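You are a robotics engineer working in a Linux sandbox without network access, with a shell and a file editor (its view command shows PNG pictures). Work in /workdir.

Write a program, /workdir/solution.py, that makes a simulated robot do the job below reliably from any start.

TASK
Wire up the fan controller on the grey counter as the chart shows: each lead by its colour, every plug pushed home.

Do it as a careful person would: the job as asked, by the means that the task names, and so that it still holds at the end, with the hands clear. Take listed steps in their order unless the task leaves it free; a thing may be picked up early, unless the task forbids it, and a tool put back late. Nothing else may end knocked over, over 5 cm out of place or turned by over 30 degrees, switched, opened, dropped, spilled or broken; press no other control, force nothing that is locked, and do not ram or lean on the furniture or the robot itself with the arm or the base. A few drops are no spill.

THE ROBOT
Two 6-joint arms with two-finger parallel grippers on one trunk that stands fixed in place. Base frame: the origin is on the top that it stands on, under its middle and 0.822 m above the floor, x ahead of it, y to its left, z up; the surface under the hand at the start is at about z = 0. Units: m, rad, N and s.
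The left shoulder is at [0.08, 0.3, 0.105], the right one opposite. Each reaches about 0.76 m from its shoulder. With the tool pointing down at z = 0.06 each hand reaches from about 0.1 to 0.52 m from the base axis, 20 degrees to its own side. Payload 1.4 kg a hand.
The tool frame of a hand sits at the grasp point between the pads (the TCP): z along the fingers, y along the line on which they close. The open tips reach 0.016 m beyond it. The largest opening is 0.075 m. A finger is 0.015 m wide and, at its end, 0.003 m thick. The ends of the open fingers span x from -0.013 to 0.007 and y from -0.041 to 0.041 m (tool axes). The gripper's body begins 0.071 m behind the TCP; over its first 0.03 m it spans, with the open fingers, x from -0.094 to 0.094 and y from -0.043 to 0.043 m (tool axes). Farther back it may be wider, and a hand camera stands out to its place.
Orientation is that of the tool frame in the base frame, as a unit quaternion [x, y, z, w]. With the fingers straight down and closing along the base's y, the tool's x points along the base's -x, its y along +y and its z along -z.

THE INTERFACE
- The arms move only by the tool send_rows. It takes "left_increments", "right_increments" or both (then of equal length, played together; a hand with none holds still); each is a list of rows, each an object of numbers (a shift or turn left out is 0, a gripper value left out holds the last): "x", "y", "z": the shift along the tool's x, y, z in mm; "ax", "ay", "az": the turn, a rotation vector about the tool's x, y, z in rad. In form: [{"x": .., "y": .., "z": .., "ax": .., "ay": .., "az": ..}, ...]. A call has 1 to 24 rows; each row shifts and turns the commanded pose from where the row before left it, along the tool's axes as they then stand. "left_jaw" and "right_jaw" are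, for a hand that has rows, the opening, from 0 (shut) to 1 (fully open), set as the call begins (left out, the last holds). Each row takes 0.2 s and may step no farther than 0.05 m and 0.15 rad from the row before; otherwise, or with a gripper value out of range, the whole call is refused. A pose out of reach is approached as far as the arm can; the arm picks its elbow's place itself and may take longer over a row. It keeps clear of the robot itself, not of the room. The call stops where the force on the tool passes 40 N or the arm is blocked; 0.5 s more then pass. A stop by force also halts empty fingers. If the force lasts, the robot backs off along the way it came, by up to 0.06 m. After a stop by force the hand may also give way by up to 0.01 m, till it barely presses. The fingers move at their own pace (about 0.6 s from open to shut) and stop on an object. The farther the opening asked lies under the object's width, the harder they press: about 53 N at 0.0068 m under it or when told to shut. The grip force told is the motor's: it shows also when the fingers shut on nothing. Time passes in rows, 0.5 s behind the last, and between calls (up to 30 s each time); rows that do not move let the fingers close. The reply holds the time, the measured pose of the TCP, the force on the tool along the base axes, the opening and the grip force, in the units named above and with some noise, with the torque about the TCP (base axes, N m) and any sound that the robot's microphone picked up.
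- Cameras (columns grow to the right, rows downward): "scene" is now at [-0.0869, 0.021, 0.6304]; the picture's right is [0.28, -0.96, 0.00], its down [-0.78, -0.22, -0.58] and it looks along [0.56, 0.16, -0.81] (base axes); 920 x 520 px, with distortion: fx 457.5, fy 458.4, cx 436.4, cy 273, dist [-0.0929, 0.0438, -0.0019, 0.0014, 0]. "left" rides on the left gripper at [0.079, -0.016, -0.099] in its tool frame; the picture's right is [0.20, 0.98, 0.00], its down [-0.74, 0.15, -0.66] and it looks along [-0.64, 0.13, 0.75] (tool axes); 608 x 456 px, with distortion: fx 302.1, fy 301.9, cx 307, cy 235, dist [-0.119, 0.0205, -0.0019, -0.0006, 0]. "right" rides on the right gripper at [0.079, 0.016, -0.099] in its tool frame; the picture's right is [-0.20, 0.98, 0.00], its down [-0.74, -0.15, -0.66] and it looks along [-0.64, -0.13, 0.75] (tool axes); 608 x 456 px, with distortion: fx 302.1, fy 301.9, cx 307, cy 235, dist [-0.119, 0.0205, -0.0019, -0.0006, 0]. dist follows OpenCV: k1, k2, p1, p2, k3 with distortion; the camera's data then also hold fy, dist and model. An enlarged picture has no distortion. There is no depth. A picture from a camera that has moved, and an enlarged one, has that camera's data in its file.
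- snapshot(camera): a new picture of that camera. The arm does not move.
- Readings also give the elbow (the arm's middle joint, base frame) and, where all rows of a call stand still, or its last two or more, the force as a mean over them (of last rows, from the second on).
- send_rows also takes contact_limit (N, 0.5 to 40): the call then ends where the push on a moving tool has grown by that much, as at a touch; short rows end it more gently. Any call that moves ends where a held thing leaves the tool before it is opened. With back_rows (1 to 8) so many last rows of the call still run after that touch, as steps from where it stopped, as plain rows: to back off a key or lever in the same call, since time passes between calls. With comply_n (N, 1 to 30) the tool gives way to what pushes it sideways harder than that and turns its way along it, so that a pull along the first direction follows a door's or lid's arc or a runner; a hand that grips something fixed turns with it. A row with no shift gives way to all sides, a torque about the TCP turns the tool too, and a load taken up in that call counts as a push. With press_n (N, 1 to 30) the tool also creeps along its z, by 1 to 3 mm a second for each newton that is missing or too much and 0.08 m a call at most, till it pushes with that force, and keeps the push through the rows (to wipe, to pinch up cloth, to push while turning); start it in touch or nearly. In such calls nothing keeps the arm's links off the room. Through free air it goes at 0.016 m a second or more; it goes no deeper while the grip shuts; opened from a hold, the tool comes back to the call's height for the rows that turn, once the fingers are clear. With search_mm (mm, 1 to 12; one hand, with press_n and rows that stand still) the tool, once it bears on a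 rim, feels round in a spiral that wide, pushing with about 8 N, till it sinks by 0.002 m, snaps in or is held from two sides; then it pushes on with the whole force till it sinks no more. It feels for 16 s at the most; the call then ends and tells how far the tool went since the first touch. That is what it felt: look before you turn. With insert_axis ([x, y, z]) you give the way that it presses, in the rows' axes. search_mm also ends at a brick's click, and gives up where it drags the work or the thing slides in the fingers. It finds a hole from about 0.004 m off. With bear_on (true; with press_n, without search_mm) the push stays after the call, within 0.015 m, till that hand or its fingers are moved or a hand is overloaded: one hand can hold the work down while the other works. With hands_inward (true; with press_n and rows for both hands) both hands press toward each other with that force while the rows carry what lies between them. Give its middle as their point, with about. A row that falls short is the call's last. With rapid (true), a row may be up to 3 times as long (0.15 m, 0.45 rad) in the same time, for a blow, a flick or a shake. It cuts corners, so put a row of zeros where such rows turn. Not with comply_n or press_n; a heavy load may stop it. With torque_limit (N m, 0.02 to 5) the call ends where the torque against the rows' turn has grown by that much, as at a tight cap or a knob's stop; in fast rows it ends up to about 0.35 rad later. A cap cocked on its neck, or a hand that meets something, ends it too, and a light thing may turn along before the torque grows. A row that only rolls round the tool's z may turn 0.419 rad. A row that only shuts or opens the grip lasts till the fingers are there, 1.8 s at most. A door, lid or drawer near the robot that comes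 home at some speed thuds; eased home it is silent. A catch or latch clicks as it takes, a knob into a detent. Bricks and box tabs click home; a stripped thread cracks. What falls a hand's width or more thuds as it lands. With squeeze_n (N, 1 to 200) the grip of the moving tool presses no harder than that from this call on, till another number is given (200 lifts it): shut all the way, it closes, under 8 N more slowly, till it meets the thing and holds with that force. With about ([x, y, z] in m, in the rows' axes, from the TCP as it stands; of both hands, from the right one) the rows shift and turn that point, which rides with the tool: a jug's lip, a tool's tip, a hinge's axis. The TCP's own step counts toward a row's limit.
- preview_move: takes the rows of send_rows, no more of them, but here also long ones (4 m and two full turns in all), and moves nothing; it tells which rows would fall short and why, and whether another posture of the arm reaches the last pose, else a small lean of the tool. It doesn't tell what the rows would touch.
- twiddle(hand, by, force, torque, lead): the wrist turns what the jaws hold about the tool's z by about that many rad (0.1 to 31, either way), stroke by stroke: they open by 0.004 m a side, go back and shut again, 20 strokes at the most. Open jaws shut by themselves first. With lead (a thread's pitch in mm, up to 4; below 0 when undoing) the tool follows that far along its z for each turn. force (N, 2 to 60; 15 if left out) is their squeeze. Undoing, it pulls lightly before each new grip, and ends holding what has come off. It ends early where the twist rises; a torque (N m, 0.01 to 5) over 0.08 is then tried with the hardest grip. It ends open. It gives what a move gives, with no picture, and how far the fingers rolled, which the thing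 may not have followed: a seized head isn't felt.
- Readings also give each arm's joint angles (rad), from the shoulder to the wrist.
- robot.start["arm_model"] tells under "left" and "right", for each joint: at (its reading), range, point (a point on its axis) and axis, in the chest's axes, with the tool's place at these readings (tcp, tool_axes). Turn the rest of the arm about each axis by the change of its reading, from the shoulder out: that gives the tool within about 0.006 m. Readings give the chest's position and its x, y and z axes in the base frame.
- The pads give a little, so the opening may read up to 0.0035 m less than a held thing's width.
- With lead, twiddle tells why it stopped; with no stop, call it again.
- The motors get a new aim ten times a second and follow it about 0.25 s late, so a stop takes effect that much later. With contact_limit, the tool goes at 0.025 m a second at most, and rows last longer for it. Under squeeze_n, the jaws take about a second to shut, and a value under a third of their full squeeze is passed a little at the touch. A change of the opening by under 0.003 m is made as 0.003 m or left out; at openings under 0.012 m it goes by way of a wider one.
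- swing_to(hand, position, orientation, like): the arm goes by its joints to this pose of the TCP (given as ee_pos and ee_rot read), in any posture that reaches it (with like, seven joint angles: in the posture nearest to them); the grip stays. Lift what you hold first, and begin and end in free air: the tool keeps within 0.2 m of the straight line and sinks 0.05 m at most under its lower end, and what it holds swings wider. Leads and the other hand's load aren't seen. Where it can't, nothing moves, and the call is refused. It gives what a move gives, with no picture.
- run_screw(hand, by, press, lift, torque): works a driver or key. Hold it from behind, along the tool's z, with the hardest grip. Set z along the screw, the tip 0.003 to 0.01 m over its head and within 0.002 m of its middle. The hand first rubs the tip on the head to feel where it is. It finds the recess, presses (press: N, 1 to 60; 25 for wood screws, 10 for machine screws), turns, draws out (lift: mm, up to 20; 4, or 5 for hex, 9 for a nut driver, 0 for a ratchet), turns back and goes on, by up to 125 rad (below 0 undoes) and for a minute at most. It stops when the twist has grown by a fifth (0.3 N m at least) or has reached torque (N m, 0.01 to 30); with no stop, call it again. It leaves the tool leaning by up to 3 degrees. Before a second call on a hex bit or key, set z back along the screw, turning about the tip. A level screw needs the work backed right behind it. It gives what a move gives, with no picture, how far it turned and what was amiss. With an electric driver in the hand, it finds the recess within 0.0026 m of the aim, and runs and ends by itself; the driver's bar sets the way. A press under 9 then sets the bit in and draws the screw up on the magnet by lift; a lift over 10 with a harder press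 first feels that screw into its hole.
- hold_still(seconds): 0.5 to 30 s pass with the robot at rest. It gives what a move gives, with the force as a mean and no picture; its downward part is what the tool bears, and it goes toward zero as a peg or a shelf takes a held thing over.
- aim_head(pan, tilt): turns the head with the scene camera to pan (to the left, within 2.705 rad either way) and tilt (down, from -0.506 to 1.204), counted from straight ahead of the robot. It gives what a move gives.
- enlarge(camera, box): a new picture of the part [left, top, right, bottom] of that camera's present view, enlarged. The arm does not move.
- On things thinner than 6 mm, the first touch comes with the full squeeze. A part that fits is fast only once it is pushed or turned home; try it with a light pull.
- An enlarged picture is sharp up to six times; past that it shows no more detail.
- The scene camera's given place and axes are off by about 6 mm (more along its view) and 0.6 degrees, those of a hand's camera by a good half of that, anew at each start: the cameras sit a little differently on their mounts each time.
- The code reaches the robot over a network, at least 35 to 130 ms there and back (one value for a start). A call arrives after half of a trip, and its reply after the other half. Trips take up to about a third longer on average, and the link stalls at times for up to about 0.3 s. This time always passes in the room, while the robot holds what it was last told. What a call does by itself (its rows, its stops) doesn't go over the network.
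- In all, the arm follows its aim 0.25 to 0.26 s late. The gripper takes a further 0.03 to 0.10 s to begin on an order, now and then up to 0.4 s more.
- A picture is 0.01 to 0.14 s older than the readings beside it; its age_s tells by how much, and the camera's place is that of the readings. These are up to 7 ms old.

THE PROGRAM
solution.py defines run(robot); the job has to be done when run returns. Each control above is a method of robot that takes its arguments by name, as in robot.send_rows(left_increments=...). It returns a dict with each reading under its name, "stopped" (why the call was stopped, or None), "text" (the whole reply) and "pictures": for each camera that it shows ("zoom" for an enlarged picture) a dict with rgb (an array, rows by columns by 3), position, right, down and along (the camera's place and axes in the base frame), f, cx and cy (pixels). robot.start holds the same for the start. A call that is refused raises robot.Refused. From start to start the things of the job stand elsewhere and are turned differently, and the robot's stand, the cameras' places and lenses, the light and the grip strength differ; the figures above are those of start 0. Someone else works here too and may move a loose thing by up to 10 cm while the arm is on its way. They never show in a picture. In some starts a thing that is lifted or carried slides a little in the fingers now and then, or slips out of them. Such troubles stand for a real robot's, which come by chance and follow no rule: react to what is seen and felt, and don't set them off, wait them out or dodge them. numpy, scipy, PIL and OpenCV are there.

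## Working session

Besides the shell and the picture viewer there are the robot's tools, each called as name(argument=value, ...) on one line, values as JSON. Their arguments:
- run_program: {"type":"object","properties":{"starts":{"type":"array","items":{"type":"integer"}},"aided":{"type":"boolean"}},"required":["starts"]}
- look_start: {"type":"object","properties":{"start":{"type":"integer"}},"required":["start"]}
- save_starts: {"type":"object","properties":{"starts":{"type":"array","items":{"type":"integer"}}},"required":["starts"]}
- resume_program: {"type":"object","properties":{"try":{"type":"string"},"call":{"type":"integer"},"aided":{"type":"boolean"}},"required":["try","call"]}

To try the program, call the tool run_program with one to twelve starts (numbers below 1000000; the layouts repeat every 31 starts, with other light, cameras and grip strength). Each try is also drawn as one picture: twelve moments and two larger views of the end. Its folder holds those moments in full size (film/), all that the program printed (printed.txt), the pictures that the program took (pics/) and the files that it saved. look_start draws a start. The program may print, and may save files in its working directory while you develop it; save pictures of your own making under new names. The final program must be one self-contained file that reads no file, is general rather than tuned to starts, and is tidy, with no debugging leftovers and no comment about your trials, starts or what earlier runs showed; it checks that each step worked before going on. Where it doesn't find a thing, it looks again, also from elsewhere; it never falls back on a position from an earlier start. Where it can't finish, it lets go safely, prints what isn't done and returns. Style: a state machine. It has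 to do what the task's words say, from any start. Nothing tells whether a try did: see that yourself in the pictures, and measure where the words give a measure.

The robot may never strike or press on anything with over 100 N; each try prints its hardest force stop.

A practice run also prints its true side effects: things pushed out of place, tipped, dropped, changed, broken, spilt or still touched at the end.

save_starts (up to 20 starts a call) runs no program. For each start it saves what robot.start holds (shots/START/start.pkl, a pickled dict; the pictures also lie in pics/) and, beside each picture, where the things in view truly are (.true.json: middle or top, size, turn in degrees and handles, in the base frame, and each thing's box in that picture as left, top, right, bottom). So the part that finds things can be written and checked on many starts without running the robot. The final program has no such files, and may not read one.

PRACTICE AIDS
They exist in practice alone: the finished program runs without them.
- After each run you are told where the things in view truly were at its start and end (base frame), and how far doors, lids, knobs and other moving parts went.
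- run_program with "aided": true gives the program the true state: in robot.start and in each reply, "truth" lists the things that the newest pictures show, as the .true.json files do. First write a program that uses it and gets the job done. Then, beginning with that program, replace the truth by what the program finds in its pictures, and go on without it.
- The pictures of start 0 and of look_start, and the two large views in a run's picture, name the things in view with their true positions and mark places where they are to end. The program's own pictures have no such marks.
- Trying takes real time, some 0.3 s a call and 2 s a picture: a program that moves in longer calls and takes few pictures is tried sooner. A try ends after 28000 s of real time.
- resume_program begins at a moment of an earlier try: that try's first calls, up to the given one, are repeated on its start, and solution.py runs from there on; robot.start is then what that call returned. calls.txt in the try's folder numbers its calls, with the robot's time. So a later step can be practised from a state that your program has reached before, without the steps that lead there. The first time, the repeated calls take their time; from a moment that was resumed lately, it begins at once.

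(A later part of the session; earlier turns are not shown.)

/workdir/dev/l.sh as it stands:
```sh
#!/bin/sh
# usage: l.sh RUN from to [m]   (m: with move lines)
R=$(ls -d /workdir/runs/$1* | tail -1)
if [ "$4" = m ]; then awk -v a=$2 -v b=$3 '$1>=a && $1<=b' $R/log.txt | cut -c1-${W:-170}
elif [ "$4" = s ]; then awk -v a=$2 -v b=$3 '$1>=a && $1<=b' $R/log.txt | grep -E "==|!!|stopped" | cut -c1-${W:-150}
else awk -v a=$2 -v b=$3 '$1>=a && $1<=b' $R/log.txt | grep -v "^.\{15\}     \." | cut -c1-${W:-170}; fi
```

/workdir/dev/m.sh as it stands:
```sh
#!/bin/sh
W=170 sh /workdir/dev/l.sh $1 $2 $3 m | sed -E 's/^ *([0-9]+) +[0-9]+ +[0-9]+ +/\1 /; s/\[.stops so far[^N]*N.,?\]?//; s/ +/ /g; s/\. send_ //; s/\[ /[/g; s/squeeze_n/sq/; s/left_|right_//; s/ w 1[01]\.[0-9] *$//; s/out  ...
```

```bash
cd /workdir && sed -n 236,285p dev/parts/50_job.py; cat dev/parts/40_world.py
```

```text
        """Fits the plug in the fingers in a close picture, which it returns."""
        arm = self.arm
        if not arm.holds_plug():
            raise Setback("the plug has left the fingers")
        view = arm.look(held_pose(usual[None] - [0.004, 0, 0, 0, 0, 0])[0][0], width)
        mask = view.colour_map(self.colour, arm.grey, True)
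        fit = fit_held_plug(view, mask, self.colour, usual, doubt)
        if fit[1] < (self.held.score - 0.12 if self.held else 0.8):
            other = fit_held_plug(view, mask, self.colour, usual, DOUBT_SLIPPED)
            fit = other if other[1] > max(fit[1] + 0.12, 0.72) else fit
        if fit[1] > 0.55:
            self.held = Held(self.colour, *fit)
        elif doubt is not DOUBT_FIRM:
            raise Setback("the plug is not properly in the fingers")
        return view

    def sight_socket(self, doubt, width=180):
        """Fits the held plug and the socket's ring, whose face also tells the true vertical; False if the ring is hidden."""
        view = self.sight_held(self.held.pose, DOUBT_FIRM, width)
        arm, held = self.arm, self.held
        hidden = np.zeros(view.rgb.shape[:2], np.uint8)
        corners = np.hstack(ridge_points(view, held.front[None], held.axis[None], held.pose[5:], (0, BODY)))[0]
        cv2.fillConvexPoly(hidden, cv2.convexHull(corners.astype(np.int32)), 1)
        ring, up, score = fit_ring(arm.in_base(view, self.axes), self.ring, self.ring_radius, doubt,
                                   cv2.dilate(hidden, np.ones((7, 7))) > 0, arm.grey)
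        if seen := score > (0.5 if doubt is RING_SOUGHT else 0.3):
            righting = turn_between(up, UP)
            self.ring, self.level = arm.place + righting @ (ring - arm.place), righting @ self.level
        return seen

    def gauge_ring(self):
        """Corrects the ring's distance from the camera while the pin's tip rests on it."""
        scale = np.clip(1 + self.depth / (self.camera - self.ring)[2], 0.95, 1.05)
        self.ring, self.ring_radius = self.camera + scale * (self.ring - self.camera), scale * self.ring_radius

    @property
    def axes(self):
        """The tool's true axes."""
        return self.level @ self.arm.axes

    @property
    def camera(self):
        return self.arm.place + self.axes @ self.arm.lens.origin

    @property
    def to_hole(self):
        """The way from the pin's tip to the middle of the socket's face."""
        return self.ring - self.arm.place - self.axes @ self.held.tip

    @property


# --------------------------------------------------------------------------- the counter

@dataclass
class Grip:
    """A hand's way to take a plug: tilted along it, rolled round it, the pin toward the camera's side unless flipped."""
    hand: str
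    tilt: float
    roll: float = 0.0
    flipped: bool = False


class Plug:
    """A loose plug: the middle of its body, where its pin points and how far that dips."""

    def __init__(self, centre, axis, score=1.0):
        self.centre, self.heading, self.score = centre, bearing(axis), score
        self.dip = np.arcsin(-axis[2]) if axis[2] < -0.42 else 0.0
        self.axis = direction(self.heading, -self.dip)

    def grasp(self, grip):
        """The tool pose that takes it, with the fingers' ends down on what it lies on."""
        axes = tool_axes(self.heading + np.pi * grip.flipped, grip.tilt)
        axes = Rotation.from_rotvec(grip.roll * direction(self.heading)).as_matrix() @ axes
        pinch = self.centre - self.axis * (0 if grip.flipped else REACH - BODY / 2)
        lowest = ((FINGER_ENDS - PINCH) @ axes[2]).min()
        return pinch - axes @ PINCH - (0 if self.dip else lowest + RADIUS) * UP, axes


class Counter:
    """What the scene camera knows: the devices, the seated plugs and the loose leads."""

    def __init__(self, robot):
        self.robot = robot
        self.origin = self.axes = self.view = self.grey = self.lens = None
        self.fixed_colours, self.maps, self.seated = {}, {}, {}

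    def to_base(self, points):
        return self.origin + np.asarray(points, float) @ self.axes.T

    def to_panel(self, points):
        return (np.asarray(points, float) - self.origin) @ self.axes

    def socket(self, name):
        return self.to_base([*SOCKETS[name], TOP])

    def walls(self):
        """Points along the upper edges of the cases, each with the direction into its wall."""
        for x0, x1, y0, y1, top in CASES:
            for x in np.linspace(x0 + 0.019, x1 - 0.019, 3):
                yield self.to_base([x, y0, top]), self.axes[:, 1]
                yield self.to_base([x, y1, top]), -self.axes[:, 1]
            for y in np.linspace(y0 + 0.019, y1 - 0.019, int((y1 - y0) / 0.024)):
                yield self.to_base([x1, y, top]), -self.axes[:, 0]

    def aim(self, pan, tilt):
        self.robot.aim_head(pan=pan, tilt=tilt)
        self.lens = View.of(self.robot.snapshot(camera="scene")["pictures"]["scene"])

    def photograph(self):
        """Takes a sharp picture of the working area."""
        corners = self.lens.project([[0.05, 0.62, 0], [0.6, 0.62, TOP], [0.6, -0.36, TOP], [0.05, -0.25, 0]])
        low, high = np.maximum(corners.min(axis=0), 0), np.minimum(corners.max(axis=0), self.lens.rgb.shape[1::-1])
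        self.view = mosaic(self.robot, "scene", low, high)
        bare = lattice(np.linspace(0.1, 0.45, 40), np.linspace(-0.2, 0.2, 40), [0])
        self.grey = np.median(sample(self.view.rgb, self.view.project(bare)), axis=0)
        self.maps = {}

    def find_devices(self):
        self.photograph()
        place, turn, score = fit_panel(self.view)
        if score < 0.45:
            return False
        self.origin, self.axes = np.array([*place, 0]), about(2, turn)
        devices = self.cover(np.vstack([CASES, TABS, BACKDROP]), 0.004)
        for colour in PIN_LENGTH:
            fixed = (devices & (self.view.colour_map(colour, self.grey) > 0.3)).astype(np.uint8)
            for hand, radius in (("left", 0.04), ("right", 0.06)) if colour == "white" else ():
                for point in link_points(hand, PARK[hand]):
                    cv2.circle(fixed, self.view.project(point).astype(int).tolist(), int(radius * self.view.scale(point)), 1, -1)
            self.fixed_colours[colour] = cv2.dilate(fixed, np.ones((3, 3), np.uint8)) > 0
        return True

    def cover(self, blocks, margin):
        """The pixels of the scene picture that show these blocks."""
        image = np.zeros(self.view.rgb.shape[:2], np.uint8)
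        for x0, x1, y0, y1, top in blocks:
            corners = list(product((x0 - margin, x1 + margin), (y0 - margin, y1 + margin), (0, top + margin)))
            cv2.fillConvexPoly(image, cv2.convexHull(self.view.project(self.to_base(corners)).astype(np.int32)), 1)
        return image > 0

    def colour_map(self, colour):
        if colour not in self.maps:
            self.maps[colour] = self.view.colour_map(colour, self.grey) * ~self.fixed_colours[colour]
        return self.maps[colour]

    def resting_place(self, view, pixel):
        """Where the sight line through a pixel first comes within a plug's radius of the counter or a case."""
        points = np.array([view.at_height(pixel, height) for height in np.linspace(TOP + 0.006, 0.006, 21)])
        meets = block_distance(self.to_panel(points), CASES) < 0.0062
        point = points[meets.argmax() if meets.any() else -1]
        on_counter = 0 < point[0] < self.origin[0] + 0.27 and -0.45 < point[1] < 0.68
        return point if on_counter and block_distance(point, ROBOT_FEET) > 0 else None

    def in_sight(self, points):
        """Whether the scene camera sees these points, and a plug's length round them, past the cases."""
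        rays = self.view.origin - points
        return block_distance(self.to_panel(points + rays * TOP / rays[:, 2:]), CASES) > 0.02

    def loose_plugs(self, colour, view, mask, grey):
        """The plugs of that colour that are in no socket, judged by their outline and their edges; the likeliest first."""
        standing = [view.project(self.socket(name) + BODY / 2 * UP)
                    for name, seated in self.seated.items() if seated == colour]
        plugs = []
        for outline, centre, axis in find_plugs(view, mask, lambda pixel: self.resting_place(view, pixel))[:6]:
            if all(norm(view.project(centre) - pixel) > 0.024 * view.scale(centre) for pixel in standing):
                part = view.around(centre, int(0.06 * view.scale(centre)))
                centre, axis, score = fit_loose_plug(part, part.colour_map(colour, grey, True), colour,
                                                     centre, axis, 0.006, 0.3, 0.003)
                plugs.append(Plug(centre, axis, (outline + score) / 2))
        plugs.sort(key=lambda plug: -plug.score)
        return [plug for plug in plugs[:3] if plug.score > max(plugs[0].score - 0.15, 0.62)]

    def emptiness(self, name):
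        """How much brighter than its hole that socket's ring looks all round; a plug hides the hole."""
        middles = self.socket(name) + lattice(*[np.linspace(-0.004, 0.004, 9)] * 2, [0])
        rings = ring_points(middles, np.zeros((len(middles), 2)), 0.006, 16)
        holes, rings = (sample(self.view.rgb, self.view.project(points)).min(axis=-1) for points in (middles, rings))
        return (rings.min(axis=1) / (holes + 10)).max()

    def clutter(self, colours):
        """A function that gives the distance of points on the counter from the nearest of these leads."""
        xs, ys = np.arange(-0.05, 0.65, 0.002), np.arange(-0.5, 0.75, 0.002)
        pixels = self.view.project(np.stack(np.broadcast_arrays(xs[:, None], ys, 0.003), axis=-1))
        leads = sample(np.max([self.colour_map(colour) for colour in colours], axis=0), pixels) > 0.6
        distance = cv2.distanceTransform((~leads).astype(np.uint8), cv2.DIST_L2, 3) * 0.002
        return lambda points: sample(distance, (points[:, 1::-1] - [ys[0], xs[0]]) / 0.002)

    def clearance(self, place, axes, opening=PICK_OPENING, apart_from=None):
        """The hand's distance from the devices, the seated plugs and the robot's own feet."""
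        centres, radii = hand_balls(place, axes, opening)
        standing = [(x - 0.006, x + 0.006, y - 0.006, y + 0.006, TOP + 0.045)
                    for x, y in (SOCKETS[name] for name in self.seated if name != apart_from)]
        distance = np.minimum(block_distance(self.to_panel(centres), np.vstack([CASES, BACKDROP, *standing])),
                              block_distance(centres, ROBOT_FEET))
        return (distance - radii).min()

    def arch_distance(self, points, finishing=None):
        """How far points are from the upright planes in which the finished leads arch, and one that is being finished."""
        distance = np.ones(len(points))
        for _, *ends in WIRING:
            if set(ends) <= {*self.seated, finishing}:
                start, end = (self.socket(name)[:2] for name in ends)
                part = np.clip((points[:, :2] - start) @ (end - start) / norm(end - start) ** 2, 0, 1)
                distance = np.minimum(distance, norm(points[:, :2] - start - part[:, None] * (end - start), axis=1))
        return distance

    def intrusion(self, place, axes, finishing=None):
        """How much of the hand (0 to 1) is among those arches; a lead that is pushed over stays bent."""
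        centres, radii = hand_balls(place, axes, PICK_OPENING)
        return ramp(self.arch_distance(centres, finishing) - radii, 0.05, 0).mean()

    def route(self, hand, start, end):
        """Postures from one to another, round the front of the finished leads and as low as clears everything."""
        def cost(corners):
            poses = [forward(hand, joints) for joints in steps_through(corners, 8)]
            return sum(norm(place - before[0]) * (1 + 15 * self.intrusion(place, axes))
                       for before, (place, axes) in zip(poses, poses[1:]))

        front = [self.to_base([-0.13, y, 0.1]) for y in (-0.24, -0.1, 0.04, 0.18)]
        options = [[start, *(moved(hand, start + (end - start) * (index + 1) / (count + 1), place)
                             for index, place in enumerate(places)), end]
                   for count in range(3) for places in permutations(front, count)]
        level = steps_through(min((way for way in options if all(joints is not None for joints in way)), key=cost), 6)
        for height in (0.08, 0.11, 0.14, 0.17, 0.20):
            way = [at_height(hand, joints, height) for joints in level]
            if all(self.clearance(*forward(hand, joints)) > 0.025 for joints in way[1:-1]):
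                break
        return [*way, end]
```

```bash
cd /workdir && cat dev/full.py dev/dbg.py dev/sum.sh dev/resume.txt; ls; nproc
```

```text
import sys; sys.path.insert(0,'/workdir/dev')
import dbg,sol
def run(robot): dbg.main(robot,shots=('release',),stop=lambda j,n:sum(j.attempts.values())>=36 and n=='survey')
"""dev-only tracing: wraps sol's functions, writes log.txt and overlay jpgs into the run folder."""
import time; T0=time.time()
import sys,os,pickle,functools,traceback; sys.path.insert(0,'/workdir/dev')
import numpy as np, cv2, sol
from sol import *
np.set_printoptions(precision=1,suppress=True,linewidth=200)
class G: n=0; calls=0; t=0; job=None; log=None; truth=None; state=''; shots=True; stop=None
def L(*a): print('%4d %4.0f %4.0f'%(G.calls,G.t,time.time()-T0),*a,file=G.log,flush=True)
def mm(v): return np.round(np.asarray(v)*1000,1)
def bgr(V): return np.ascontiguousarray(np.clip(V.rgb,0,255)[:,:,::-1].astype(np.uint8))
def save(im,tag):
    G.n+=1; os.makedirs('dbg',exist_ok=True); cv2.imwrite('dbg/%04d_%s.jpg'%(G.calls,tag),im,[1,88])
def ln(im,a,b,c=(255,0,255)): cv2.line(im,tuple((a*16).astype(int)),tuple((b*16).astype(int)),c,1,cv2.LINE_AA,4)
class Proxy:
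    def __init__(s,r): s._r=r; s.start=r.start; s.Refused=r.Refused
    def __getattr__(s,k):
        f=getattr(s._r,k)
        def g(**a):
            rep=f(**a); G.calls+=1; G.t=rep.get('time',G.t)
            if 'truth' in rep: G.truth=rep['truth']
            if k in('send_rows','swing_to'):
                h=a.get('hand') or ('left' if 'left_increments' in a else 'right')
                ex=[l[:150] for l in rep['text'].split('\n') if not l.startswith(('stops so far','left_','right_','chest','head pan','time','left joints','right joints'))]
                o={x:(round(v,3) if isinstance(v,float) else v) for x,v in a.items() if not x.endswith('ments') and x not in('hand','position','orientation','like')}
                L('     .',k[:5],h[0],len(a.get(h+'_increments',[])),o or '','p',mm(rep[h+'_ee_pos']),'F',np.array(rep[h+'_wrist_force']),'w',mm(rep[h+'_gripper_width']),ex or '')
            return rep
        return g
def hook(obj,name,after):
    f=getattr(obj,name)
    @functools.wraps(f)
    def g(*a,**k):
        r=f(*a,**k); after(r,*a,**k); return r
    setattr(obj,name,g)
def desc(p): return (round(float(p.score),2),mm(p.centre).round().astype(int).tolist(),int(np.degrees(p.heading)),int(np.degrees(p.dip)))
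def arrow(im,view,p):
    u=view.project([p.centre-p.axis*BODY/2,p.centre+p.axis*BODY/2]).astype(int); cv2.arrowedLine(im,tuple(u[0]),tuple(u[1]),(255,0,255),1,tipLength=0.2); cv2.putText(im,'%.2f'%p.score,tuple(u[1]+[15,0]),0,0.6,(255,0,255),2)
def a_loose(r,c,colour,view,*a,**k):
    im=bgr(view)
    for p in r[:4]: arrow(im,view,p)
    L('  plugs',colour,[desc(p) for p in r[:3]]); save(im,'scene')
def a_fit(r,view,mask,colour,*a,**k):
    if G.state in('survey','search'): return
    dump('loose',view,a,r); p=Plug(*r); im=bgr(view); arrow(im,view,p); L('  seen',desc(p),'rise %d'%np.degrees(np.arcsin(r[1][2])),'moved',mm(r[0]-a[0])); save(im,'find')
def dump(tag,view,*a):
    os.makedirs('fits',exist_ok=True); pickle.dump((cv2.imencode('.jpg',bgr(view),[1,96])[1],view.origin,view.axes,view.focal,view.centre,G.job.arm.grey,G.job.colour,a),open('fits/%04d_%s.pkl'%(G.calls,tag),'wb'))
def a_held(r,view,mask,colour,*a,**k):
    dump('held',view,a,r); p,s=r[:2]; im=bgr(view); fr,ax=held_pose(p[None])
    A,B=[c[0] for c in ridge_points(view,*held_pose(p[None]),p[5:],(0,BODY))]
    for a,b in [*zip(A,B),*zip(A,A[1:]),*zip(B,B[1:])]: ln(im,a,b)
    cv2.circle(im,tuple(view.project(fr[0]+ax[0]*PIN_LENGTH[colour]).astype(int)),2,(0,255,0),-1)
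    L('  held %.2f'%s,mm(p[:3]),np.degrees([*p[3:5],wrap(6*p[5])/6])); G.im=im; G.imcall=G.calls; save(im,'held')
def a_ring(r,view,guess,*a,**k):
    dump('ring',view,(guess,*a[:2]),r); c,n,s=r[:3]; im=G.im if G.imcall==G.calls else bgr(view); j=G.job
    for u in view.project(ring_points(c[None],n[None,:2]/n[2],a[0]))[0]: cv2.circle(im,tuple((u*16).astype(int)),14,(0,0,255),-1,cv2.LINE_AA,4)
    R=turn_between(n,UP); L('  ring %.2f'%s,'moved',mm(R@(c-j.arm.place)+j.arm.place-guess),'to_hole',mm(R@(c-j.arm.place-j.axes@j.held.tip)),'plug',np.degrees(-(R@j.axes@j.held.axis)[:2])); save(im,'held')
def a_sock(r,j,*a,**k):
    if G.state in('enter','push'): L('  sunk',mm(j.sunk),'F %.1f'%j.stroke.force,'travel',mm(j.stroke.travel),'snap'*j.stroke.snapped)
hook(Job,'sight_socket',a_sock)
def a_cal(r,views): L('  camera',mm(r[0]),round(r[1],2))
def a_panel(r,view): L('  panel',mm(r[0]),np.degrees(r[1]).round(1),round(r[2],2))
hook(Counter,'loose_plugs',a_loose); hook(sol,'fit_loose_plug',a_fit); hook(sol,'fit_held_plug',a_held); hook(sol,'fit_ring',a_ring); hook(sol,'fit_hand_camera',a_cal); hook(sol,'fit_panel',a_panel)
class Stop(Exception): pass
def state(name):
    f=getattr(Job,name)
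    @functools.wraps(f)
    def g(s):
        G.job=s; G.state=name
        if s.counter.origin is not None:
            snap(s,name)
            if G.stop and G.stop(s,name): raise Stop()
        L('==',name,s.colour,s.socket,s.arm.hand if s.arm else '',*(['at',mm(s.plan.plug.centre).round(),'cost %.2f tilt %d roll %d flip %d'%(s.plan.cost,np.degrees(s.plan.grip.tilt),np.degrees(s.plan.grip.roll),s.plan.grip.flipped),(mm(s.plan.rest.centre),int(np.degrees(s.plan.rest.heading))) if s.plan.rest else ''] if name=='pick' else []))
        try: r=f(s)
        except Exception as e:
            L('!!',type(e).__name__,e); raise
        finally:
            if G.shots and name in G.shots: save(bgr(View.of(s.robot.snapshot(camera='scene')['pictures']['scene'])),'after_'+name)
        return r
    setattr(Job,name,g)
for n in 'prepare survey pick lay_down carry back_off stand swing aim enter withdraw push release recover finish inspect nudge reseat search'.split():
    if hasattr(Job,n): state(n)
def snap(s,name):
    os.makedirs('st',exist_ok=True); c=s.counter
    if getattr(G,'viewid',None)!=id(c.view) and c.view is not None:
        G.viewid=id(c.view); G.viewfile=os.path.abspath('st/view%d.pkl'%G.calls); v=c.view
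        pickle.dump(((cv2.imencode('.jpg',bgr(v),[1,95])[1],v.origin,v.axes,v.focal,v.centre),{k:(np.packbits(v),v.shape) for k,v in c.fixed_colours.items()}),open(G.viewfile,'wb'))
    def lite(v): return View(np.zeros(v.rgb.shape[:2]+(0,),np.uint8),v.origin,v.axes,v.focal,v.centre) if isinstance(v,View) else v
    pickle.dump(dict(calls=G.calls,state=name,hand=s.arm.hand if s.arm else None,view=getattr(G,'viewfile',None),arms={h:{k:lite(v) for k,v in vars(a).items() if k!='robot'} for h,a in s.arms.items()},
        counter={k:lite(v) for k,v in vars(c).items() if k not in('robot','view','maps','fixed_colours')},
        job={k:v for k,v in vars(s).items() if k not in('arms','robot','counter','arm','stroke') and not callable(v)},stroke=s.stroke and {k:v for k,v in vars(s.stroke).items() if k!='arm'}),open('st/%d.pkl'%G.calls,'wb'))
def load_job(robot,resume=None,shots=(),stop=None):
    G.log=open('log.txt','w'); G.shots=shots; G.stop=stop; job=Job.__new__(Job); robot=Proxy(robot)
    if resume:
        run,n=resume; import glob; d=pickle.load(open(glob.glob('/workdir/runs/%s*/st/%d.pkl'%(run,n))[0],'rb')); G.calls=d['calls']
        robot.start=dict(robot.start); robot.start['pictures']=pickle.load(open('/workdir/shots/0/start.pkl','rb'))['pictures']
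    job.__init__(robot); G.job=job
    if resume:
        for h,a in job.arms.items(): vars(a).update(d['arms'][h])
        vars(job.counter).update(d['counter']); vars(job).update(d['job']); job.arm=job.arms.get(d.get('hand'))
        if d.get('stroke'): job.stroke=Stroke.__new__(Stroke); vars(job.stroke).update(d['stroke'],arm=job.arm)
        if d.get('view'):
            (j,*cam),fixed=pickle.load(open(d['view'],'rb')); job.counter.view=View(cv2.imdecode(j,1)[:,:,::-1].astype(np.float32),*cam)
        else: fixed=d.get('fixed',{})
        job.counter.fixed_colours={k:np.unpackbits(v)[:s[0]*s[1]].reshape(s)>0 for k,(v,s) in fixed.items()}
        job.prepare=getattr(job,d.get('state','survey'))
    return job
def main(robot,shots=(),stop=None,resume=None):
    job=load_job(robot,resume,shots,stop)
    try: job.run()
    except Stop: print('dev stop')
    except Exception: print(traceback.format_exc()[-1200:])
    print('calls',G.calls,'time',G.t)
def shot(job,tag,point=None,width=200):
    if point is None: V=View.of(job.robot.snapshot(camera='scene')['pictures']['scene'])
    else:
        u=job.counter.lens.project(point); V=enlarge(job.robot,'scene',[u[0]-width/2,u[1]-width*.375,u[0]+width/2,u[1]+width*.375])
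    save(bgr(V),tag)
#!/bin/sh
# one line per attempt: sum.sh RUN [from to]
R=$(ls -d /workdir/runs/$1* | tail -1)
awk -v a=${2:-0} -v b=${3:-99999} '$1>=a && $1<=b' $R/log.txt | python3 -c "
import sys,re
prev='';out='';held=''
for l in sys.stdin:
    w=l.split(); n=w[0]
    if re.search(r'  held \d',l): m=re.findall(r'-?[\d.]+',l.split('held')[1]); held='%.0f/%.0f/%.0f'%(float(m[1]),float(m[2]),float(m[4]))
    if '== pick' in l:
        m=re.search(r'pick (\w+) (\w+) (\w+) (\w+) at \[(.*?)\] cost ([\d.]+) tilt (\S+) roll (\S+) flip (\d)(.*)',l); p=[int(float(v)) for v in m[5].split()]
        rest=re.findall(r'-?\d+',m[10].replace('.',' '))
        out+='\n%s %s %s.%s %s (%d,%d) c%s t%s%s%s%s'%(n,m[1][:3],m[2][:3],m[3][:3],m[4][0].upper(),p[0],p[1],m[6],m[7],' r'+m[8] if m[8]!='0' else '',' F'*int(m[9]),' ->(%s,%s)@%s'%(rest[0],rest[1],rest[3]) if rest else '')
    elif '== stand' in l: out+=' '+held
    elif '== withdraw' in l: out+=' w'
    elif '== carry' in l: out+=' c'
    elif '== search' in l: out+='\n%s search'%n
    elif '== release' in l: out+=' OK'
    elif '!!' in l: out+=' !'+l.split('!!')[1].replace('Setback','').replace(' the ',' ').strip()[:32]
    elif 'stopped in row' in l and 'force' in l: out+=' [stop%s]'%n
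print(out)"
('045_start1',185)
dev
pics
runs
shots
solution.py
start0
view
2
```

```bash
cd /workdir && sed -n 1,215p dev/parts/20_vision.py; cat dev/fits.py dev/ed.py
```

```text
# --------------------------------------------------------------------------- pictures

class View:
    """A picture with its pinhole camera."""

    def __init__(self, rgb, origin, axes, focal, centre):
        self.rgb, self.origin, self.axes = rgb, np.array(origin, float), np.array(axes, float)
        self.focal, self.centre = float(focal), np.array(centre, float)

    @classmethod
    def of(cls, picture):
        return cls(np.asarray(picture["rgb"], np.float32), picture["position"],
                   [picture["right"], picture["down"], picture["along"]],
                   picture["f"], (picture["cx"], picture["cy"]))

    def project(self, points):
        local = (np.asarray(points, float) - self.origin) @ self.axes.T
        return self.centre + self.focal * local[..., :2] / np.maximum(local[..., 2:], 1e-3)

    def ray(self, pixels):
        flat = (np.asarray(pixels, float) - self.centre) / self.focal
        return unit(flat @ self.axes[:2] + self.axes[2])

    def at_height(self, pixels, height):
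        ray = self.ray(pixels)
        return self.origin + ray * (height - self.origin[2]) / np.minimum(ray[..., 2:], -1e-3)

    def scale(self, point):
        """Pixels to a metre at this point."""
        return self.focal / max((point - self.origin) @ self.axes[2], 0.02)

    def shows(self, points, border=0):
        pixels = self.project(points)
        return np.all((pixels > border) & (pixels < np.array(self.rgb.shape[1::-1]) - border), axis=-1)

    def around(self, point, half):
        """The part of the picture within half pixels of a point."""
        left, top = corner = np.maximum(self.project(point).astype(int) - half, 0)
        return View(self.rgb[top:top + 2 * half, left:left + 2 * half], self.origin, self.axes, self.focal,
                    self.centre - corner)

    def colour_map(self, colour, grey, shaded=False):
        """How much each pixel looks like that lead (0 to 1); grey is the counter's colour in this camera.

        Where white may be shaded, every grey counts as 1 and what is brighter than its surroundings as 2.
        """
        rgb = np.minimum(cv2.GaussianBlur(self.rgb, (0, 0), 0.7) / grey, 255 / grey.max()).astype(np.float32)
        hue, saturation, value = cv2.split(cv2.cvtColor(rgb, cv2.COLOR_RGB2HSV))
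        if colour == "white":
            if shaded:
                return (ramp(value, 0.15, 0.3) * ramp(saturation, 0.45, 0.3)
                        * (1 + ramp(value / np.median(value), 1.15, 1.45)))
            brightness = rgb.mean(axis=2)
            sheen = np.maximum(cv2.medianBlur(np.minimum(80 * brightness, 255).astype(np.uint8), 71) / np.float32(80), 1)
            return ramp(brightness / sheen, 1.13, 1.32) * ramp(saturation, 0.30, 0.20)
        low, high = HUES[colour]
        hue = (hue + 60) % 360 - 60
        return (ramp(hue, low - 3, low + 2) * ramp(hue, high + 3, high - 2)
                * ramp(saturation * np.maximum(value, 1), 0.2, 0.4) * ramp(value, 0.2, 0.4))

    def edge_map(self, floor=0.035):
        """Edge tensors (xx, xy, yy) that reach 1 on any clear edge, faint or strong."""
        image = cv2.GaussianBlur(np.sqrt(self.rgb + 10), (0, 0), 1.2)
        dx, dy = (cv2.Sobel(image, cv2.CV_32F, i, 1 - i, scale=0.125) for i in (1, 0))
        tensor = np.dstack([(a * b).mean(axis=2) for a, b in ((dx, dx), (dx, dy), (dy, dy))])
        strongest = cv2.dilate(tensor[..., 0] + tensor[..., 2], np.ones((7, 7), np.uint8))
        return tensor / (strongest + floor ** 2)[..., None]


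def stitch(views):
    """One view from several overlapping enlargements of the same camera, brought to the first one's exposure."""
    focal = views[0].focal
    low = np.min([-view.centre / view.focal for view in views], axis=0)
    high = np.max([(np.array(view.rgb.shape[1::-1]) - view.centre) / view.focal for view in views], axis=0)
    width, height = ((high - low) * focal).astype(int)
    rgb = np.zeros((height, width, 3), np.float32)
    for view in views:
        scale = focal / view.focal
        placing = np.column_stack([scale * np.eye(2), -low * focal - scale * view.centre])
        part = cv2.warpAffine(view.rgb + 1, placing, (width, height), borderValue=(np.nan,) * 3)
        inside = np.isfinite(part[..., 0])
        shared = inside & (rgb[..., 0] > 0)
        rgb[inside] = part[inside] * (np.median(rgb[shared] / part[shared], axis=0) if shared.any() else 1)
    return View(rgb, views[0].origin, views[0].axes, focal, -low * focal)


def sample(image, pixels):
    """The image's values at any array of pixels."""
    count = pixels.size // 2
    rows = np.zeros((-(-count // 1024), 1024, 2), np.float32)
    rows.reshape(-1, 2)[:count] = pixels.reshape(-1, 2)
    values = cv2.remap(image, rows, None, cv2.INTER_LINEAR).reshape(-1, *image.shape[2:])
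    return values[:count].reshape(pixels.shape[:-1] + image.shape[2:])


def widen(edges, sigma):
    """An edge map whose edges are felt from farther off; crowded ones count no more than one."""
    tensor = cv2.GaussianBlur(edges, (0, 0), sigma) * np.float32(np.hypot(1, sigma / 1.2))
    return tensor / np.maximum(tensor[..., :1] + tensor[..., 2:], 1)


def edge_support(edges, starts, ends, count):
    """Mean edge strength along image segments, counting only edges that run along them."""
    steps = (np.arange(count)[:, None] + 0.5) / count
    tensor = sample(edges, starts[..., None, :] + (ends - starts)[..., None, :] * steps).mean(axis=-2)
    dx, dy = np.moveaxis(unit(ends - starts), -1, 0)
    return tensor[..., 0] * dy * dy - 2 * tensor[..., 1] * dx * dy + tensor[..., 2] * dx * dx


def climb(score, start, spread, rounds=10, count=160):
    """Cross-entropy search for the parameters with the highest score."""
    random = np.random.default_rng(1)
    best = mean = np.array(start, float)
    spread = np.array(spread, float)
    shape, top = np.eye(len(mean)), -np.inf
    for _ in range(rounds):
        steps = random.standard_normal((count, len(mean))) @ np.linalg.cholesky(shape).T
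        trials = np.vstack([best, mean, mean + steps * spread])
        scores = score(trials)
        order = np.argsort(-scores)[:count // 7]
        best, top = trials[order[0]], scores[order[0]]
        offsets = (trials[order] - mean) / spread
        shape = 0.25 * shape + 0.75 * offsets.T @ offsets / len(order) + 1e-10 * np.eye(len(mean))
        mean = trials[order].mean(axis=0)
    return best, top


# --------------------------------------------------------------------------- plugs in pictures

def facing_frame(view, centres, axes):
    """Unit vectors across a plug: one sideways in the picture, one toward the camera."""
    side = unit(np.cross(axes, view.origin - centres))
    return side, np.cross(side, axes)


def outline_score(view, mask, centres, axes, gap):
    """How well plug bodies (axes point to the pin) fill a colour map, with gap metres of play."""
    side, toward = facing_frame(view, centres, axes)
    slant = np.sum(axes * unit(view.origin - centres), axis=1)[:, None]
    stretch = 1 / np.sqrt(np.maximum(1 - slant ** 2, 0.15))
    along, cap = np.linspace(-1, 1, 6) * (BODY / 2 - 0.002), np.array([-0.7, 0, 0.7])

    def colour(lengthwise, across, depth=0.0):
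        lengthwise, across, depth = (np.broadcast_to(part, np.broadcast(lengthwise, across, depth, slant).shape)
                                     for part in (lengthwise, across, depth))
        points = (centres[:, None] + lengthwise[..., None] * axes[:, None]
                  + across[..., None] * side[:, None] + depth[..., None] * toward[:, None])
        return sample(mask, view.project(points)).mean(axis=1)

    def end(sign, shift):
        bulge = -sign * np.sign(slant) * np.sqrt(1 - cap ** 2) * RADIUS
        return sign * (BODY / 2 + shift * stretch), cap * RADIUS, bulge

    flanks = [colour(along, sign * (RADIUS - gap)) - colour(along, sign * (RADIUS + gap)) for sign in (1, -1)]
    front = colour(*end(1, -gap)) - colour(*end(1, gap))
    shoulders = colour(*end(-1, -gap)) - sum(colour(-BODY / 2 - (gap + 0.002) * stretch, sign * (RADIUS + 0.0003))
                                             for sign in (1, -1)) / 2
    tail = colour(-BODY / 2 - np.array([0.004, 0.008, 0.012, 0.016]), 0.0)
    nose = colour(BODY / 2 + RADIUS * abs(slant) * stretch + np.array([0.004, 0.008]), 0.0)
    return (1.5 * sum(flanks) + 1.5 * front + shoulders + 1.5 * tail + colour(along, 0.0) - 0.7 * nose) / 8


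def find_plugs(view, mask, resting_place, depth_doubt=0.002):
    """All plug-shaped parts of a colour map, best first, as (score, centre, axis).

    resting_place(pixel) tells where a plug seen at that pixel would lie.
    """
    thickness = cv2.distanceTransform((mask > 0.4).astype(np.uint8), cv2.DIST_L2, 5)
    smooth = cv2.GaussianBlur(thickness, (0, 0), 1.5)
    rows, columns = np.nonzero((smooth >= cv2.dilate(smooth, np.ones((5, 5), np.uint8))) & (thickness > 2))
    seeds = []
    for index in np.argsort(-thickness[rows, columns]):
        place = resting_place(np.array([columns[index], rows[index]]))
        if place is None or not 0.0031 < thickness[rows[index], columns[index]] / view.scale(place) < 0.011:
            continue
        if len(seeds) < 120 and all(norm(place - other) > 0.009 for other in seeds):
            seeds.append(place)
    heading, rise, shift = (grid.ravel() for grid in np.meshgrid(
        np.radians(np.arange(0, 360, 10)), [0, -0.6, -1.1], np.linspace(-0.009, 0.009, 7)))
    found = []
    for seed in seeds:
        axes = direction(heading, rise)
        centres = seed + shift[:, None] * axes
        scores = outline_score(view, mask, centres, axes, 0.002) + 0.05 * rise
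        best = scores.argmax()
        if scores[best] < 0.45:
            continue
        basis = np.vstack([view.axes[:2], unit(seed - view.origin)])

        def score(trials, gap):
            return (outline_score(view, mask, centres[best] + trials[:, :3] @ basis, direction(*trials[:, 3:].T), gap)
                    - 0.01 * (trials[:, 2] / depth_doubt) ** 2 - 0.08 * abs(trials[:, 4]))

        pose = [0, 0, 0, heading[best], rise[best]]
        pose, _ = climb(lambda t: score(t, 0.0014), pose, [0.002, 0.002, depth_doubt, 0.12, 0.2], 6, 100)
        value = score(pose[None], 0.0018)[0]
        pose, _ = climb(lambda t: score(t, 0.0007), pose, [0.0007, 0.0007, depth_doubt / 2, 0.04, 0.1], 6, 100)
        found.append((value, centres[best] + pose[:3] @ basis, direction(*pose[3:])))
    found.sort(key=lambda plug: -plug[0])
    distinct = []
    for plug in found:
        if all(norm(view.project(plug[1]) - view.project(other[1])) > 0.0095 * view.scale(plug[1])
               for other in distinct):
            distinct.append(plug)
    return distinct


def fit_hand_camera(views):
    """Where a hand camera truly sits (tool frame), from the edges of the open fingers; also the fit's score."""
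    edges = sum(view.edge_map() for view in views) / len(views)
    lines = np.concatenate([FINGER_EDGES, FINGER_EDGES * [1, -1, 1]])

    def score(shifts, edges):
import sys; sys.path.insert(0,'/workdir/dev')
from data import *
np.set_printoptions(precision=2,suppress=True,linewidth=200)
def fit(run,n,tag='held'):
    f=glob.glob('/workdir/runs/%s*/fits/%04d_%s.pkl'%(run,n,tag))[0]; return fitf(f)
def fitf(f):
    j,o,a,fo,c,grey,colour,(args,r)=pickle.load(open(f,'rb'))
    return View(cv2.imdecode(j,1)[:,:,::-1].astype(np.float32),o,a,fo,c),grey,colour,args,r
def draw(view,p,colour):
    im=bgr(view)
    A,B=[c[0] for c in ridge_points(view,*held_pose(p[None]),p[5:],(0,BODY))]
    for a,b in [*zip(A,B),*zip(A,A[1:]),*zip(B,B[1:])]: cv2.line(im,tuple((a*16).astype(int)),tuple((b*16).astype(int)),(255,0,255),1,cv2.LINE_AA,4)
    return im
def pic(run,call):
    d=sorted(glob.glob('/workdir/runs/%s*'%run))[-1]
    ks=[int(l.split()[0]) for l in open(d+'/calls.txt') if l.split()[-1]=='enlarge']
    fs=sorted(glob.glob(d+'/pics/*_zoom.png'),key=lambda f:int(f.split('/')[-1].split('_')[0]))
    return View.of(load(fs[ks.index(call)-len(ks)]))
class Un(pickle.Unpickler):
    def find_class(s,m,n): return type(n,(),{}) if m in('__main__','dbg') else super().find_class(m,n)
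def counter_at(run,n):
    d=Un(open(glob.glob('/workdir/runs/%s*/st/%d.pkl'%(run,n))[0],'rb')).load(); c=Counter(None); vars(c).update(d['counter'])
    (j,*cam),fixed=pickle.load(open(d['view'],'rb')); c.view=View(cv2.imdecode(j,1)[:,:,::-1].astype(np.float32),*cam)
    c.fixed_colours={k:np.unpackbits(v)[:s[0]*s[1]].reshape(s)>0 for k,(v,s) in fixed.items()}; c.maps={}
    return c,d
def crop(V,p,half=70):
    u=np.maximum(V.project(p).astype(int)-half,0); return View(V.rgb[u[1]:u[1]+2*half,u[0]:u[0]+2*half],V.origin,V.axes,V.focal,V.centre-u)
def job_at(run,n):
    class R: start=pickle.load(open('/workdir/shots/0/start.pkl','rb'))
    j=Job(R); j.counter,d=counter_at(run,n); vars(j).update(d['job'])
    for h,a in j.arms.items(): vars(a).update(d['arms'][h])
    j.arm=j.arms.get(d['hand']); return j
def pd(p): return '%.2f %s t%d r%d f%d %s'%(p.cost,p.grip.hand,np.degrees(p.grip.tilt),np.degrees(p.grip.roll),p.grip.flipped,(list((p.rest.centre[:2]*1000).round().astype(int).tolist()),int(np.degrees(p.rest.heading))) if p.rest else '')
H,K,V,A,W,J=['/workdir/dev/parts/'+n for n in ('00_head.py','10_kin.py','20_vision.py','30_arm.py','40_world.py','50_job.py')]; D='/workdir/dev/dbg.py'
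def sub(f,a,b,n=1):
    s=open(f).read(); assert s.count(a)>=1,(f,a); open(f,'w').write(s.replace(a,b) if n==0 else s.replace(a,b,n))
def between(f,a,b,new):
    s=open(f).read(); i=s.index(a); j=s.index(b,i); open(f,'w').write(s[:i]+new+s[j:])
```

```bash
cd /workdir && sh dev/sum.sh 051_start5; sh dev/m.sh 051_start0 425 455 | cut -c1-170
```

```text
20 red con.POW L (203,150) c0.88 t0 F ->(200,75)@-75
53 red con.POW R (198,70) c0.48 t2 18/-1/89 22/-7/26 c OK
124 search
132 red bat.POW L (486,199) c2.02 t14 r-14 ->(200,125)@150 !plug is not where it was
143 search
151 red bat.POW L (490,188) c1.40 t29 F ->(350,-75)@-149 !plug is not where it was
169 search
177 red bat.POW L (487,182) c1.67 t-29 ->(225,100)@165 !plug is not where it was
189 search
197 red bat.POW L (497,204) c2.00 t-29 ->(225,75)@-165 !plug is not where it was
207 search
215 red bat.POW L (487,189) c2.27 t29 F ->(350,-75)@-149
218 red bat.POW L (511,166) c1.11 t-29 ->(225,75)@-165 !hand cannot get to plug
228 search
236 red bat.POW L (494,204) c2.52 t-14 ->(225,75)@-165 !plug is not where it was
246 search
254 red bat.POW L (489,199) c3.56 t-29 r-14 ->(225,100)@165
257 red bat.POW L (489,199) c2.40 t-29 F ->(375,-100)@-90 !fingers do not get down round pl
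289 search
297 red bat.POW L (487,189) c2.69 t29 F ->(350,-75)@-149
300 red bat.POW L (498,218) c1.98 t29 F ->(350,-75)@-149 !fingers missed plug
315 search
323 red bat.POW L (496,202) c3.43 t-29 ->(225,75)@-165
326 red bat.POW L (528,205) c2.32 t14 r14 ->(200,75)@-135 !hand cannot get to plug
336 search
344 red bat.POW L (488,187) c2.64 t29 F ->(350,-75)@-149 !fingers missed plug
364 search
372 red bat.POW L (489,186) c3.13 t-14 ->(225,100)@165
375 red bat.POW L (478,204) c2.12 t29 ->(175,75)@-135 !plug is not where it was
385 search
393 red bat.POW L (488,190) c3.15 t-14 ->(225,100)@165
396 red bat.POW L (488,190) c2.84 t14 ->(200,75)@-135 !plug is not where it was
408 blu con.FAN L (293,313) c0.32 t32 18/-6/60 25/-11/14 c OK
481 blu blo.FAN L (272,287) c0.41 t13 18/-5/77 23/-6/19 c !place is out of reach
536 blu blo.FAN L (166,92) c0.41 t13 18/-3/63 18/-2/16 c !socket is out of reach with this
597 blu blo.FAN L (146,54) c0.32 t32 20/-7/59 23/-6/18 c !socket is out of reach with this
672 blu blo.FAN L (161,78) c0.76 t23 18/-6/66 !plug has left fingers
720 search
726 blu blo.FAN L (433,138) c1.07 t0 F ->(225,150)@-135 !plug is not where it was
735 search
741 blu blo.FAN L (433,134) c1.57 t-14 F ->(225,150)@-149 !plug is not where it was
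750 blu blo.FAN L (475,213) c2.03 t23
753 blu blo.FAN L (467,197) c2.63 t29 F ->(350,325)@119 !plug is not where it was
763 blu blo.FAN L (475,213) c2.04 t23 !plug is not where it was
774 blu blo.FAN L (405,114) c0.32 t32
777 blu blo.FAN L (438,115) c1.14 t-14 F ->(200,50)@-149 !plug is not where it was
786 blu blo.FAN L (404,114) c0.32 t32
789 blu blo.FAN L (448,94) c0.36 t23 [stop807] !fingers do not get down round pl
817 blu blo.FAN L (446,92) c1.92 t-14 F ->(250,300)@105
849 blu blo.FAN L (260,258) c0.75 t2
852 blu blo.FAN L (260,258) c1.01 t13 r-14 19/-5/80 23/-7/18 c !socket is out of reach with this
909 blu blo.FAN R (157,90) c1.15 t0 ->(125,75)@150
942 search
948 whi con.ALA L (503,361) c1.34 t-14 F ->(375,450)@90
950 whi con.ALA L (503,361) c0.86 t9 r-14 !fingers missed plug
977 search
983 whi con.ALA L (535,350) c1.06 t32 r14
985 whi con.ALA L (535,350) c1.58 t13 r-14 !hand cannot get to plug
997 search
1003 whi con.ALA L (367,370) c0.41 t13 !plug is not where it was
1014 search
1020 whi con.ALA L (538,310) c1.01 t32 r14
1022 whi con.ALA L (538,310) c1.21 t23 r-14 !fingers missed plug
1043 search
1049 whi con.ALA L (373,376) c0.88 t2 !plug is not where it was
1060 search
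1066 whi con.ALA L (518,251) c2.42 t-14 F ->(325,350)@105
1068 whi con.ALA L (518,251) c1.75 t-29 F ->(350,325)@-90 !plug is not where it was
1080 search
1086 whi con.ALA L (520,251) c2.81 t-14 F ->(325,350)@119
1088 whi con.ALA L (520,251) c2.40 t-29 F ->(350,325)@-90 !plug is not where it was
1100 search
1106 whi con.ALA L (539,311) c1.46 t32 r14
1108 whi con.ALA L (539,311) c1.87 t13 r-14 !hand cannot get to plug
425 held 0.91 [20.7 -2.1 0.4] [87.5 -0.3 -21. ]
425 == stand white controller ALARM left
426 l 24 p [339.5 160.8 164.6] F [-1.2 -0.1 -0.4]
427 l 6 p [410. 171.5 106.5] F [0.2 -0.7 -0.3]
428 l 4 p [418.6 162.7 92.1] F [0.2 0.9 1.8]
429 l 1 p [418.6 162.9 89.1] F [0.6 0.2 -0.1]
430 l 1 p [418.7 162.2 85.1] F [0.3 0.1 1.3]
431 l 1 p [418.8 162.7 81.1] F [0.4 0. 0.6]
432 l 1 p [419. 162.6 77.3] F [0.4 0.4 1.2]
433 l 1 p [418.7 162.8 73.6] F [-0.1 0.6 2.7]
434 l 1 p [420.2 163.2 71.6] F [-2. 1. 5.1]
435 l 1 p [421.8 163.6 69.9] F [-1.2 0.8 5.6]
436 l 1 p [423.6 163.8 66.8] F [-0.5 0.1 7.7]
437 l 2 p [422.8 164.5 73. ] F [-0.9 -0.5 -1.5]
438 held 1.03 [21.3 -0.2 0.1] [101.9 -0. 26. ]
439 l 5 p [453. 163.4 78.1] F [-1.4 -0.4 -0.6]
440 l 8 p [450. 166.9 36. ] F [0.5 -0.1 0.9]
440 == swing white controller ALARM left
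441 l 3 p [443.1 166.5 33.9] F [1.7 -0.1 -0.2]
442 l 3 p [439.4 164.8 38.2] F [3.3 -1.2 -1. ]
443 l 3 p [438.3 164.5 40.1] F [4.4 -0.2 -1.6]
444 l 2 p [439. 164.9 39.9] F [-0.8 1.3 -0.6]
445 l 4 {'sq': 2, 'jaw': 0.0} p [439.4 166. 39.4] F [1.4 -1.7 1.6]
446 l 6 p [438.4 162.9 55. ] F [1.4 -0.1 0.9]
447 l 7 p [422.3 164.3 57.8] F [0.5 0.6 0.2]
448 l 4 p [418.6 163.5 63.4] F [1.1 -0.3 0.2]
449 l 3 p [416.2 163.6 65.6] F [1. 1.1 -1.3]
450 l 3 p [413.4 163.7 67.1] F [2.4 -0.2 0.1]
451 l 2 p [396.7 167.6 62.9] F [-0.9 1.5 0.1] w 0.0 ['stopped in row 2 (left hand): the held thing left the tool; the co
452 l 4 {'sq': 200, 'jaw': 0.0} p [396.4 168. 62.9] F [0.5 0.2 0.5] w 0.0 
453 l 1 p [410.1 167.7 63.9] F [-1.5 0.7 -0.1] w 0.0 
454 l 4 p [411.5 166.7 96.1] F [0.6 0.3 -1.9] w 0.0 
454 !! Setback the plug has left the fingers
454 == recover white controller ALARM left
455 l 4 {'sq': 200, 'jaw': 0.267} p [409.8 166.9 97.3] F [0.6 -0.8 1.2] w 20.0 
```

```bash
cd /workdir && cat /tmp/q9.py; python /tmp/q9.py 051_start0 051_start3 051_start5; sh dev/m.sh 051_start5 690 718 | cut -c1-150
```

```text
import sys,pickle,glob; sys.path.insert(0,'/workdir/dev')
import sol,numpy as np
out=[]
for run in sys.argv[1:]:
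    ds=[pickle.load(open(f,'rb')) for f in sorted(glob.glob('/workdir/runs/%s*/st/[0-9]*.pkl'%run),key=lambda f:int(f.split('/')[-1][:-4]))]
    for d,e in zip(ds,ds[1:]):
        if d['state']=='swing':
            j=d['job']; top,inw,first,last=j['fixture']; h=e['job']['held']; lost=h.pose[3]==j['held'].pose[3]
            out.append((np.degrees(last),'%s:%d %s %d>%d>%s'%(run[-1],d['calls'],j['socket'][:3],np.degrees(j['held'].angle),round(np.degrees(last)),'LOST' if lost else '%+d'%round(np.degrees(h.angle-last)))))
print('; '.join(o[1] for o in sorted(out)))
0:1098 hub 55>17>+3; 0:226 con 57>17>+0; 0:440 con 101>17>LOST; 0:47 con 92>17>+13; 0:520 con 74>17>+3; 0:695 buz 102>17>+9; 0:726 buz 62>17>+8; 0:757 buz 59>17>+3; 0:838 con 92>17>-1; 0:916 hub 79>17>+11; 0:995 con 58>17>+3; 3:1055 hub 89>17>+16; 3:1430 buz 72>17>+2; 3:200 con 58>17>-1; 3:367 con 93>17>+9; 3:47 con 80>17>+6; 3:674 con 105>17>+10; 3:747 hub 69>17>+19; 3:828 con 82>17>+1; 3:997 hub 66>17>+7; 5:435 con 67>17>-2; 5:79 con 91>17>+9; 0:1192 bat 57>19>+11; 0:296 blo 62>19>+8; 5:506 blo 78>19>+0; 5:564 blo 65>19>-3; 5:641 blo 61>19>-1; 5:700 blo 72>19>LOST; 5:879 blo 86>19>-1; 0:1264 gri 65>22>+5; 3:272 blo 68>22>+7; 3:1173 bat 56>25>+6; 3:1260 gri 62>25>+1; 0:155 bat 91>33>+2; 3:125 bat 90>33>+0
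690 l 1 p [407.3 161.9 90. ] F [0.5 -0.9 -0.1]
691 l 1 p [406.6 161.4 86.6] F [-0.2 -0.2 0.1]
692 l 1 p [407.3 161.3 82.3] F [0.1 -0.1 0.7]
693 l 1 p [406.7 162.3 78.6] F [-0.7 -0.9 0.4]
694 l 1 p [406. 162.5 74.4] F [-0.1 -0.1 1.3]
695 l 1 p [405.8 162. 71.3] F [-0.7 -1.5 2.5]
696 l 1 p [406.2 162.5 70.1] F [-3.1 0.1 10.6]
697 l 2 p [408.6 161.9 76.5] F [0.3 -0.3 -0.8]
698 held 0.81 [17.7 -4.3 0.2] [72.6 -0.4 -13.6]
699 l 5 p [440.3 163.7 81.6] F [-1.3 0.5 -0.6] w 9.9 
700 l 8 p [434.2 166.8 44.1] F [-0.3 -0.5 1.4] w 9.9 
700 == swing blue blower FAN left
701 l 3 p [426.6 167.5 41. ] F [2.1 -1. -0.2] w 9.9 
702 l 3 p [424.5 164.9 48. ] F [3.1 -0.8 -0.3] w 9.9 
703 l 2 p [426.8 165.8 48.1] F [-2. 0.3 -0.2] w 9.9 
704 l 4 {'sq': 2, 'jaw': 0.0} p [426.9 166.1 47.7] F [-1.3 1. 0. ]
705 l 5 p [425.7 164.4 56.2] F [0.5 0.2 -0.1]
706 l 5 p [418.2 164. 58.2] F [0.7 0.4 -0.2]
707 l 4 p [414.5 163.7 60.6] F [0.9 0.7 0. ]
708 l 3 p [407.9 165.4 60.8] F [1.7 1. 0.7]
709 l 2 p [406.7 165.4 61.3] F [-0.1 0.3 0.4]
710 l 2 p [395.9 165.9 58.9] F [-1.5 0.4 -0.2] w 0.0 ['stopped in row 2 (left hand): the held thing left the tool; the c
711 l 4 {'sq': 200, 'jaw': 0.0} p [396.3 166.4 59. ] F [0.4 -0.2 0.6] w 0.0 
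712 l 1 p [408.3 166.8 59.3] F [-2.2 -1. 1.6] w 0.0 
713 l 4 p [410. 164.6 92.4] F [0.7 -0.2 -0.4] w 0.0 
713 !! Setback the plug has left the fingers
713 == recover blue blower FAN left
714 l 4 {'sq': 200, 'jaw': 0.267} p [408.1 164.8 93. ] F [1.3 -0.7 0.2] w 20.0 
715 l 5 p [410.6 163.9 131.6] F [-0.5 1.2 -1. ] w 20.0 
715 == survey blue blower FAN left
716 l 19 p [110.6 685.6 239.3] F [0. 0.6 0.8] w 20.0 
```

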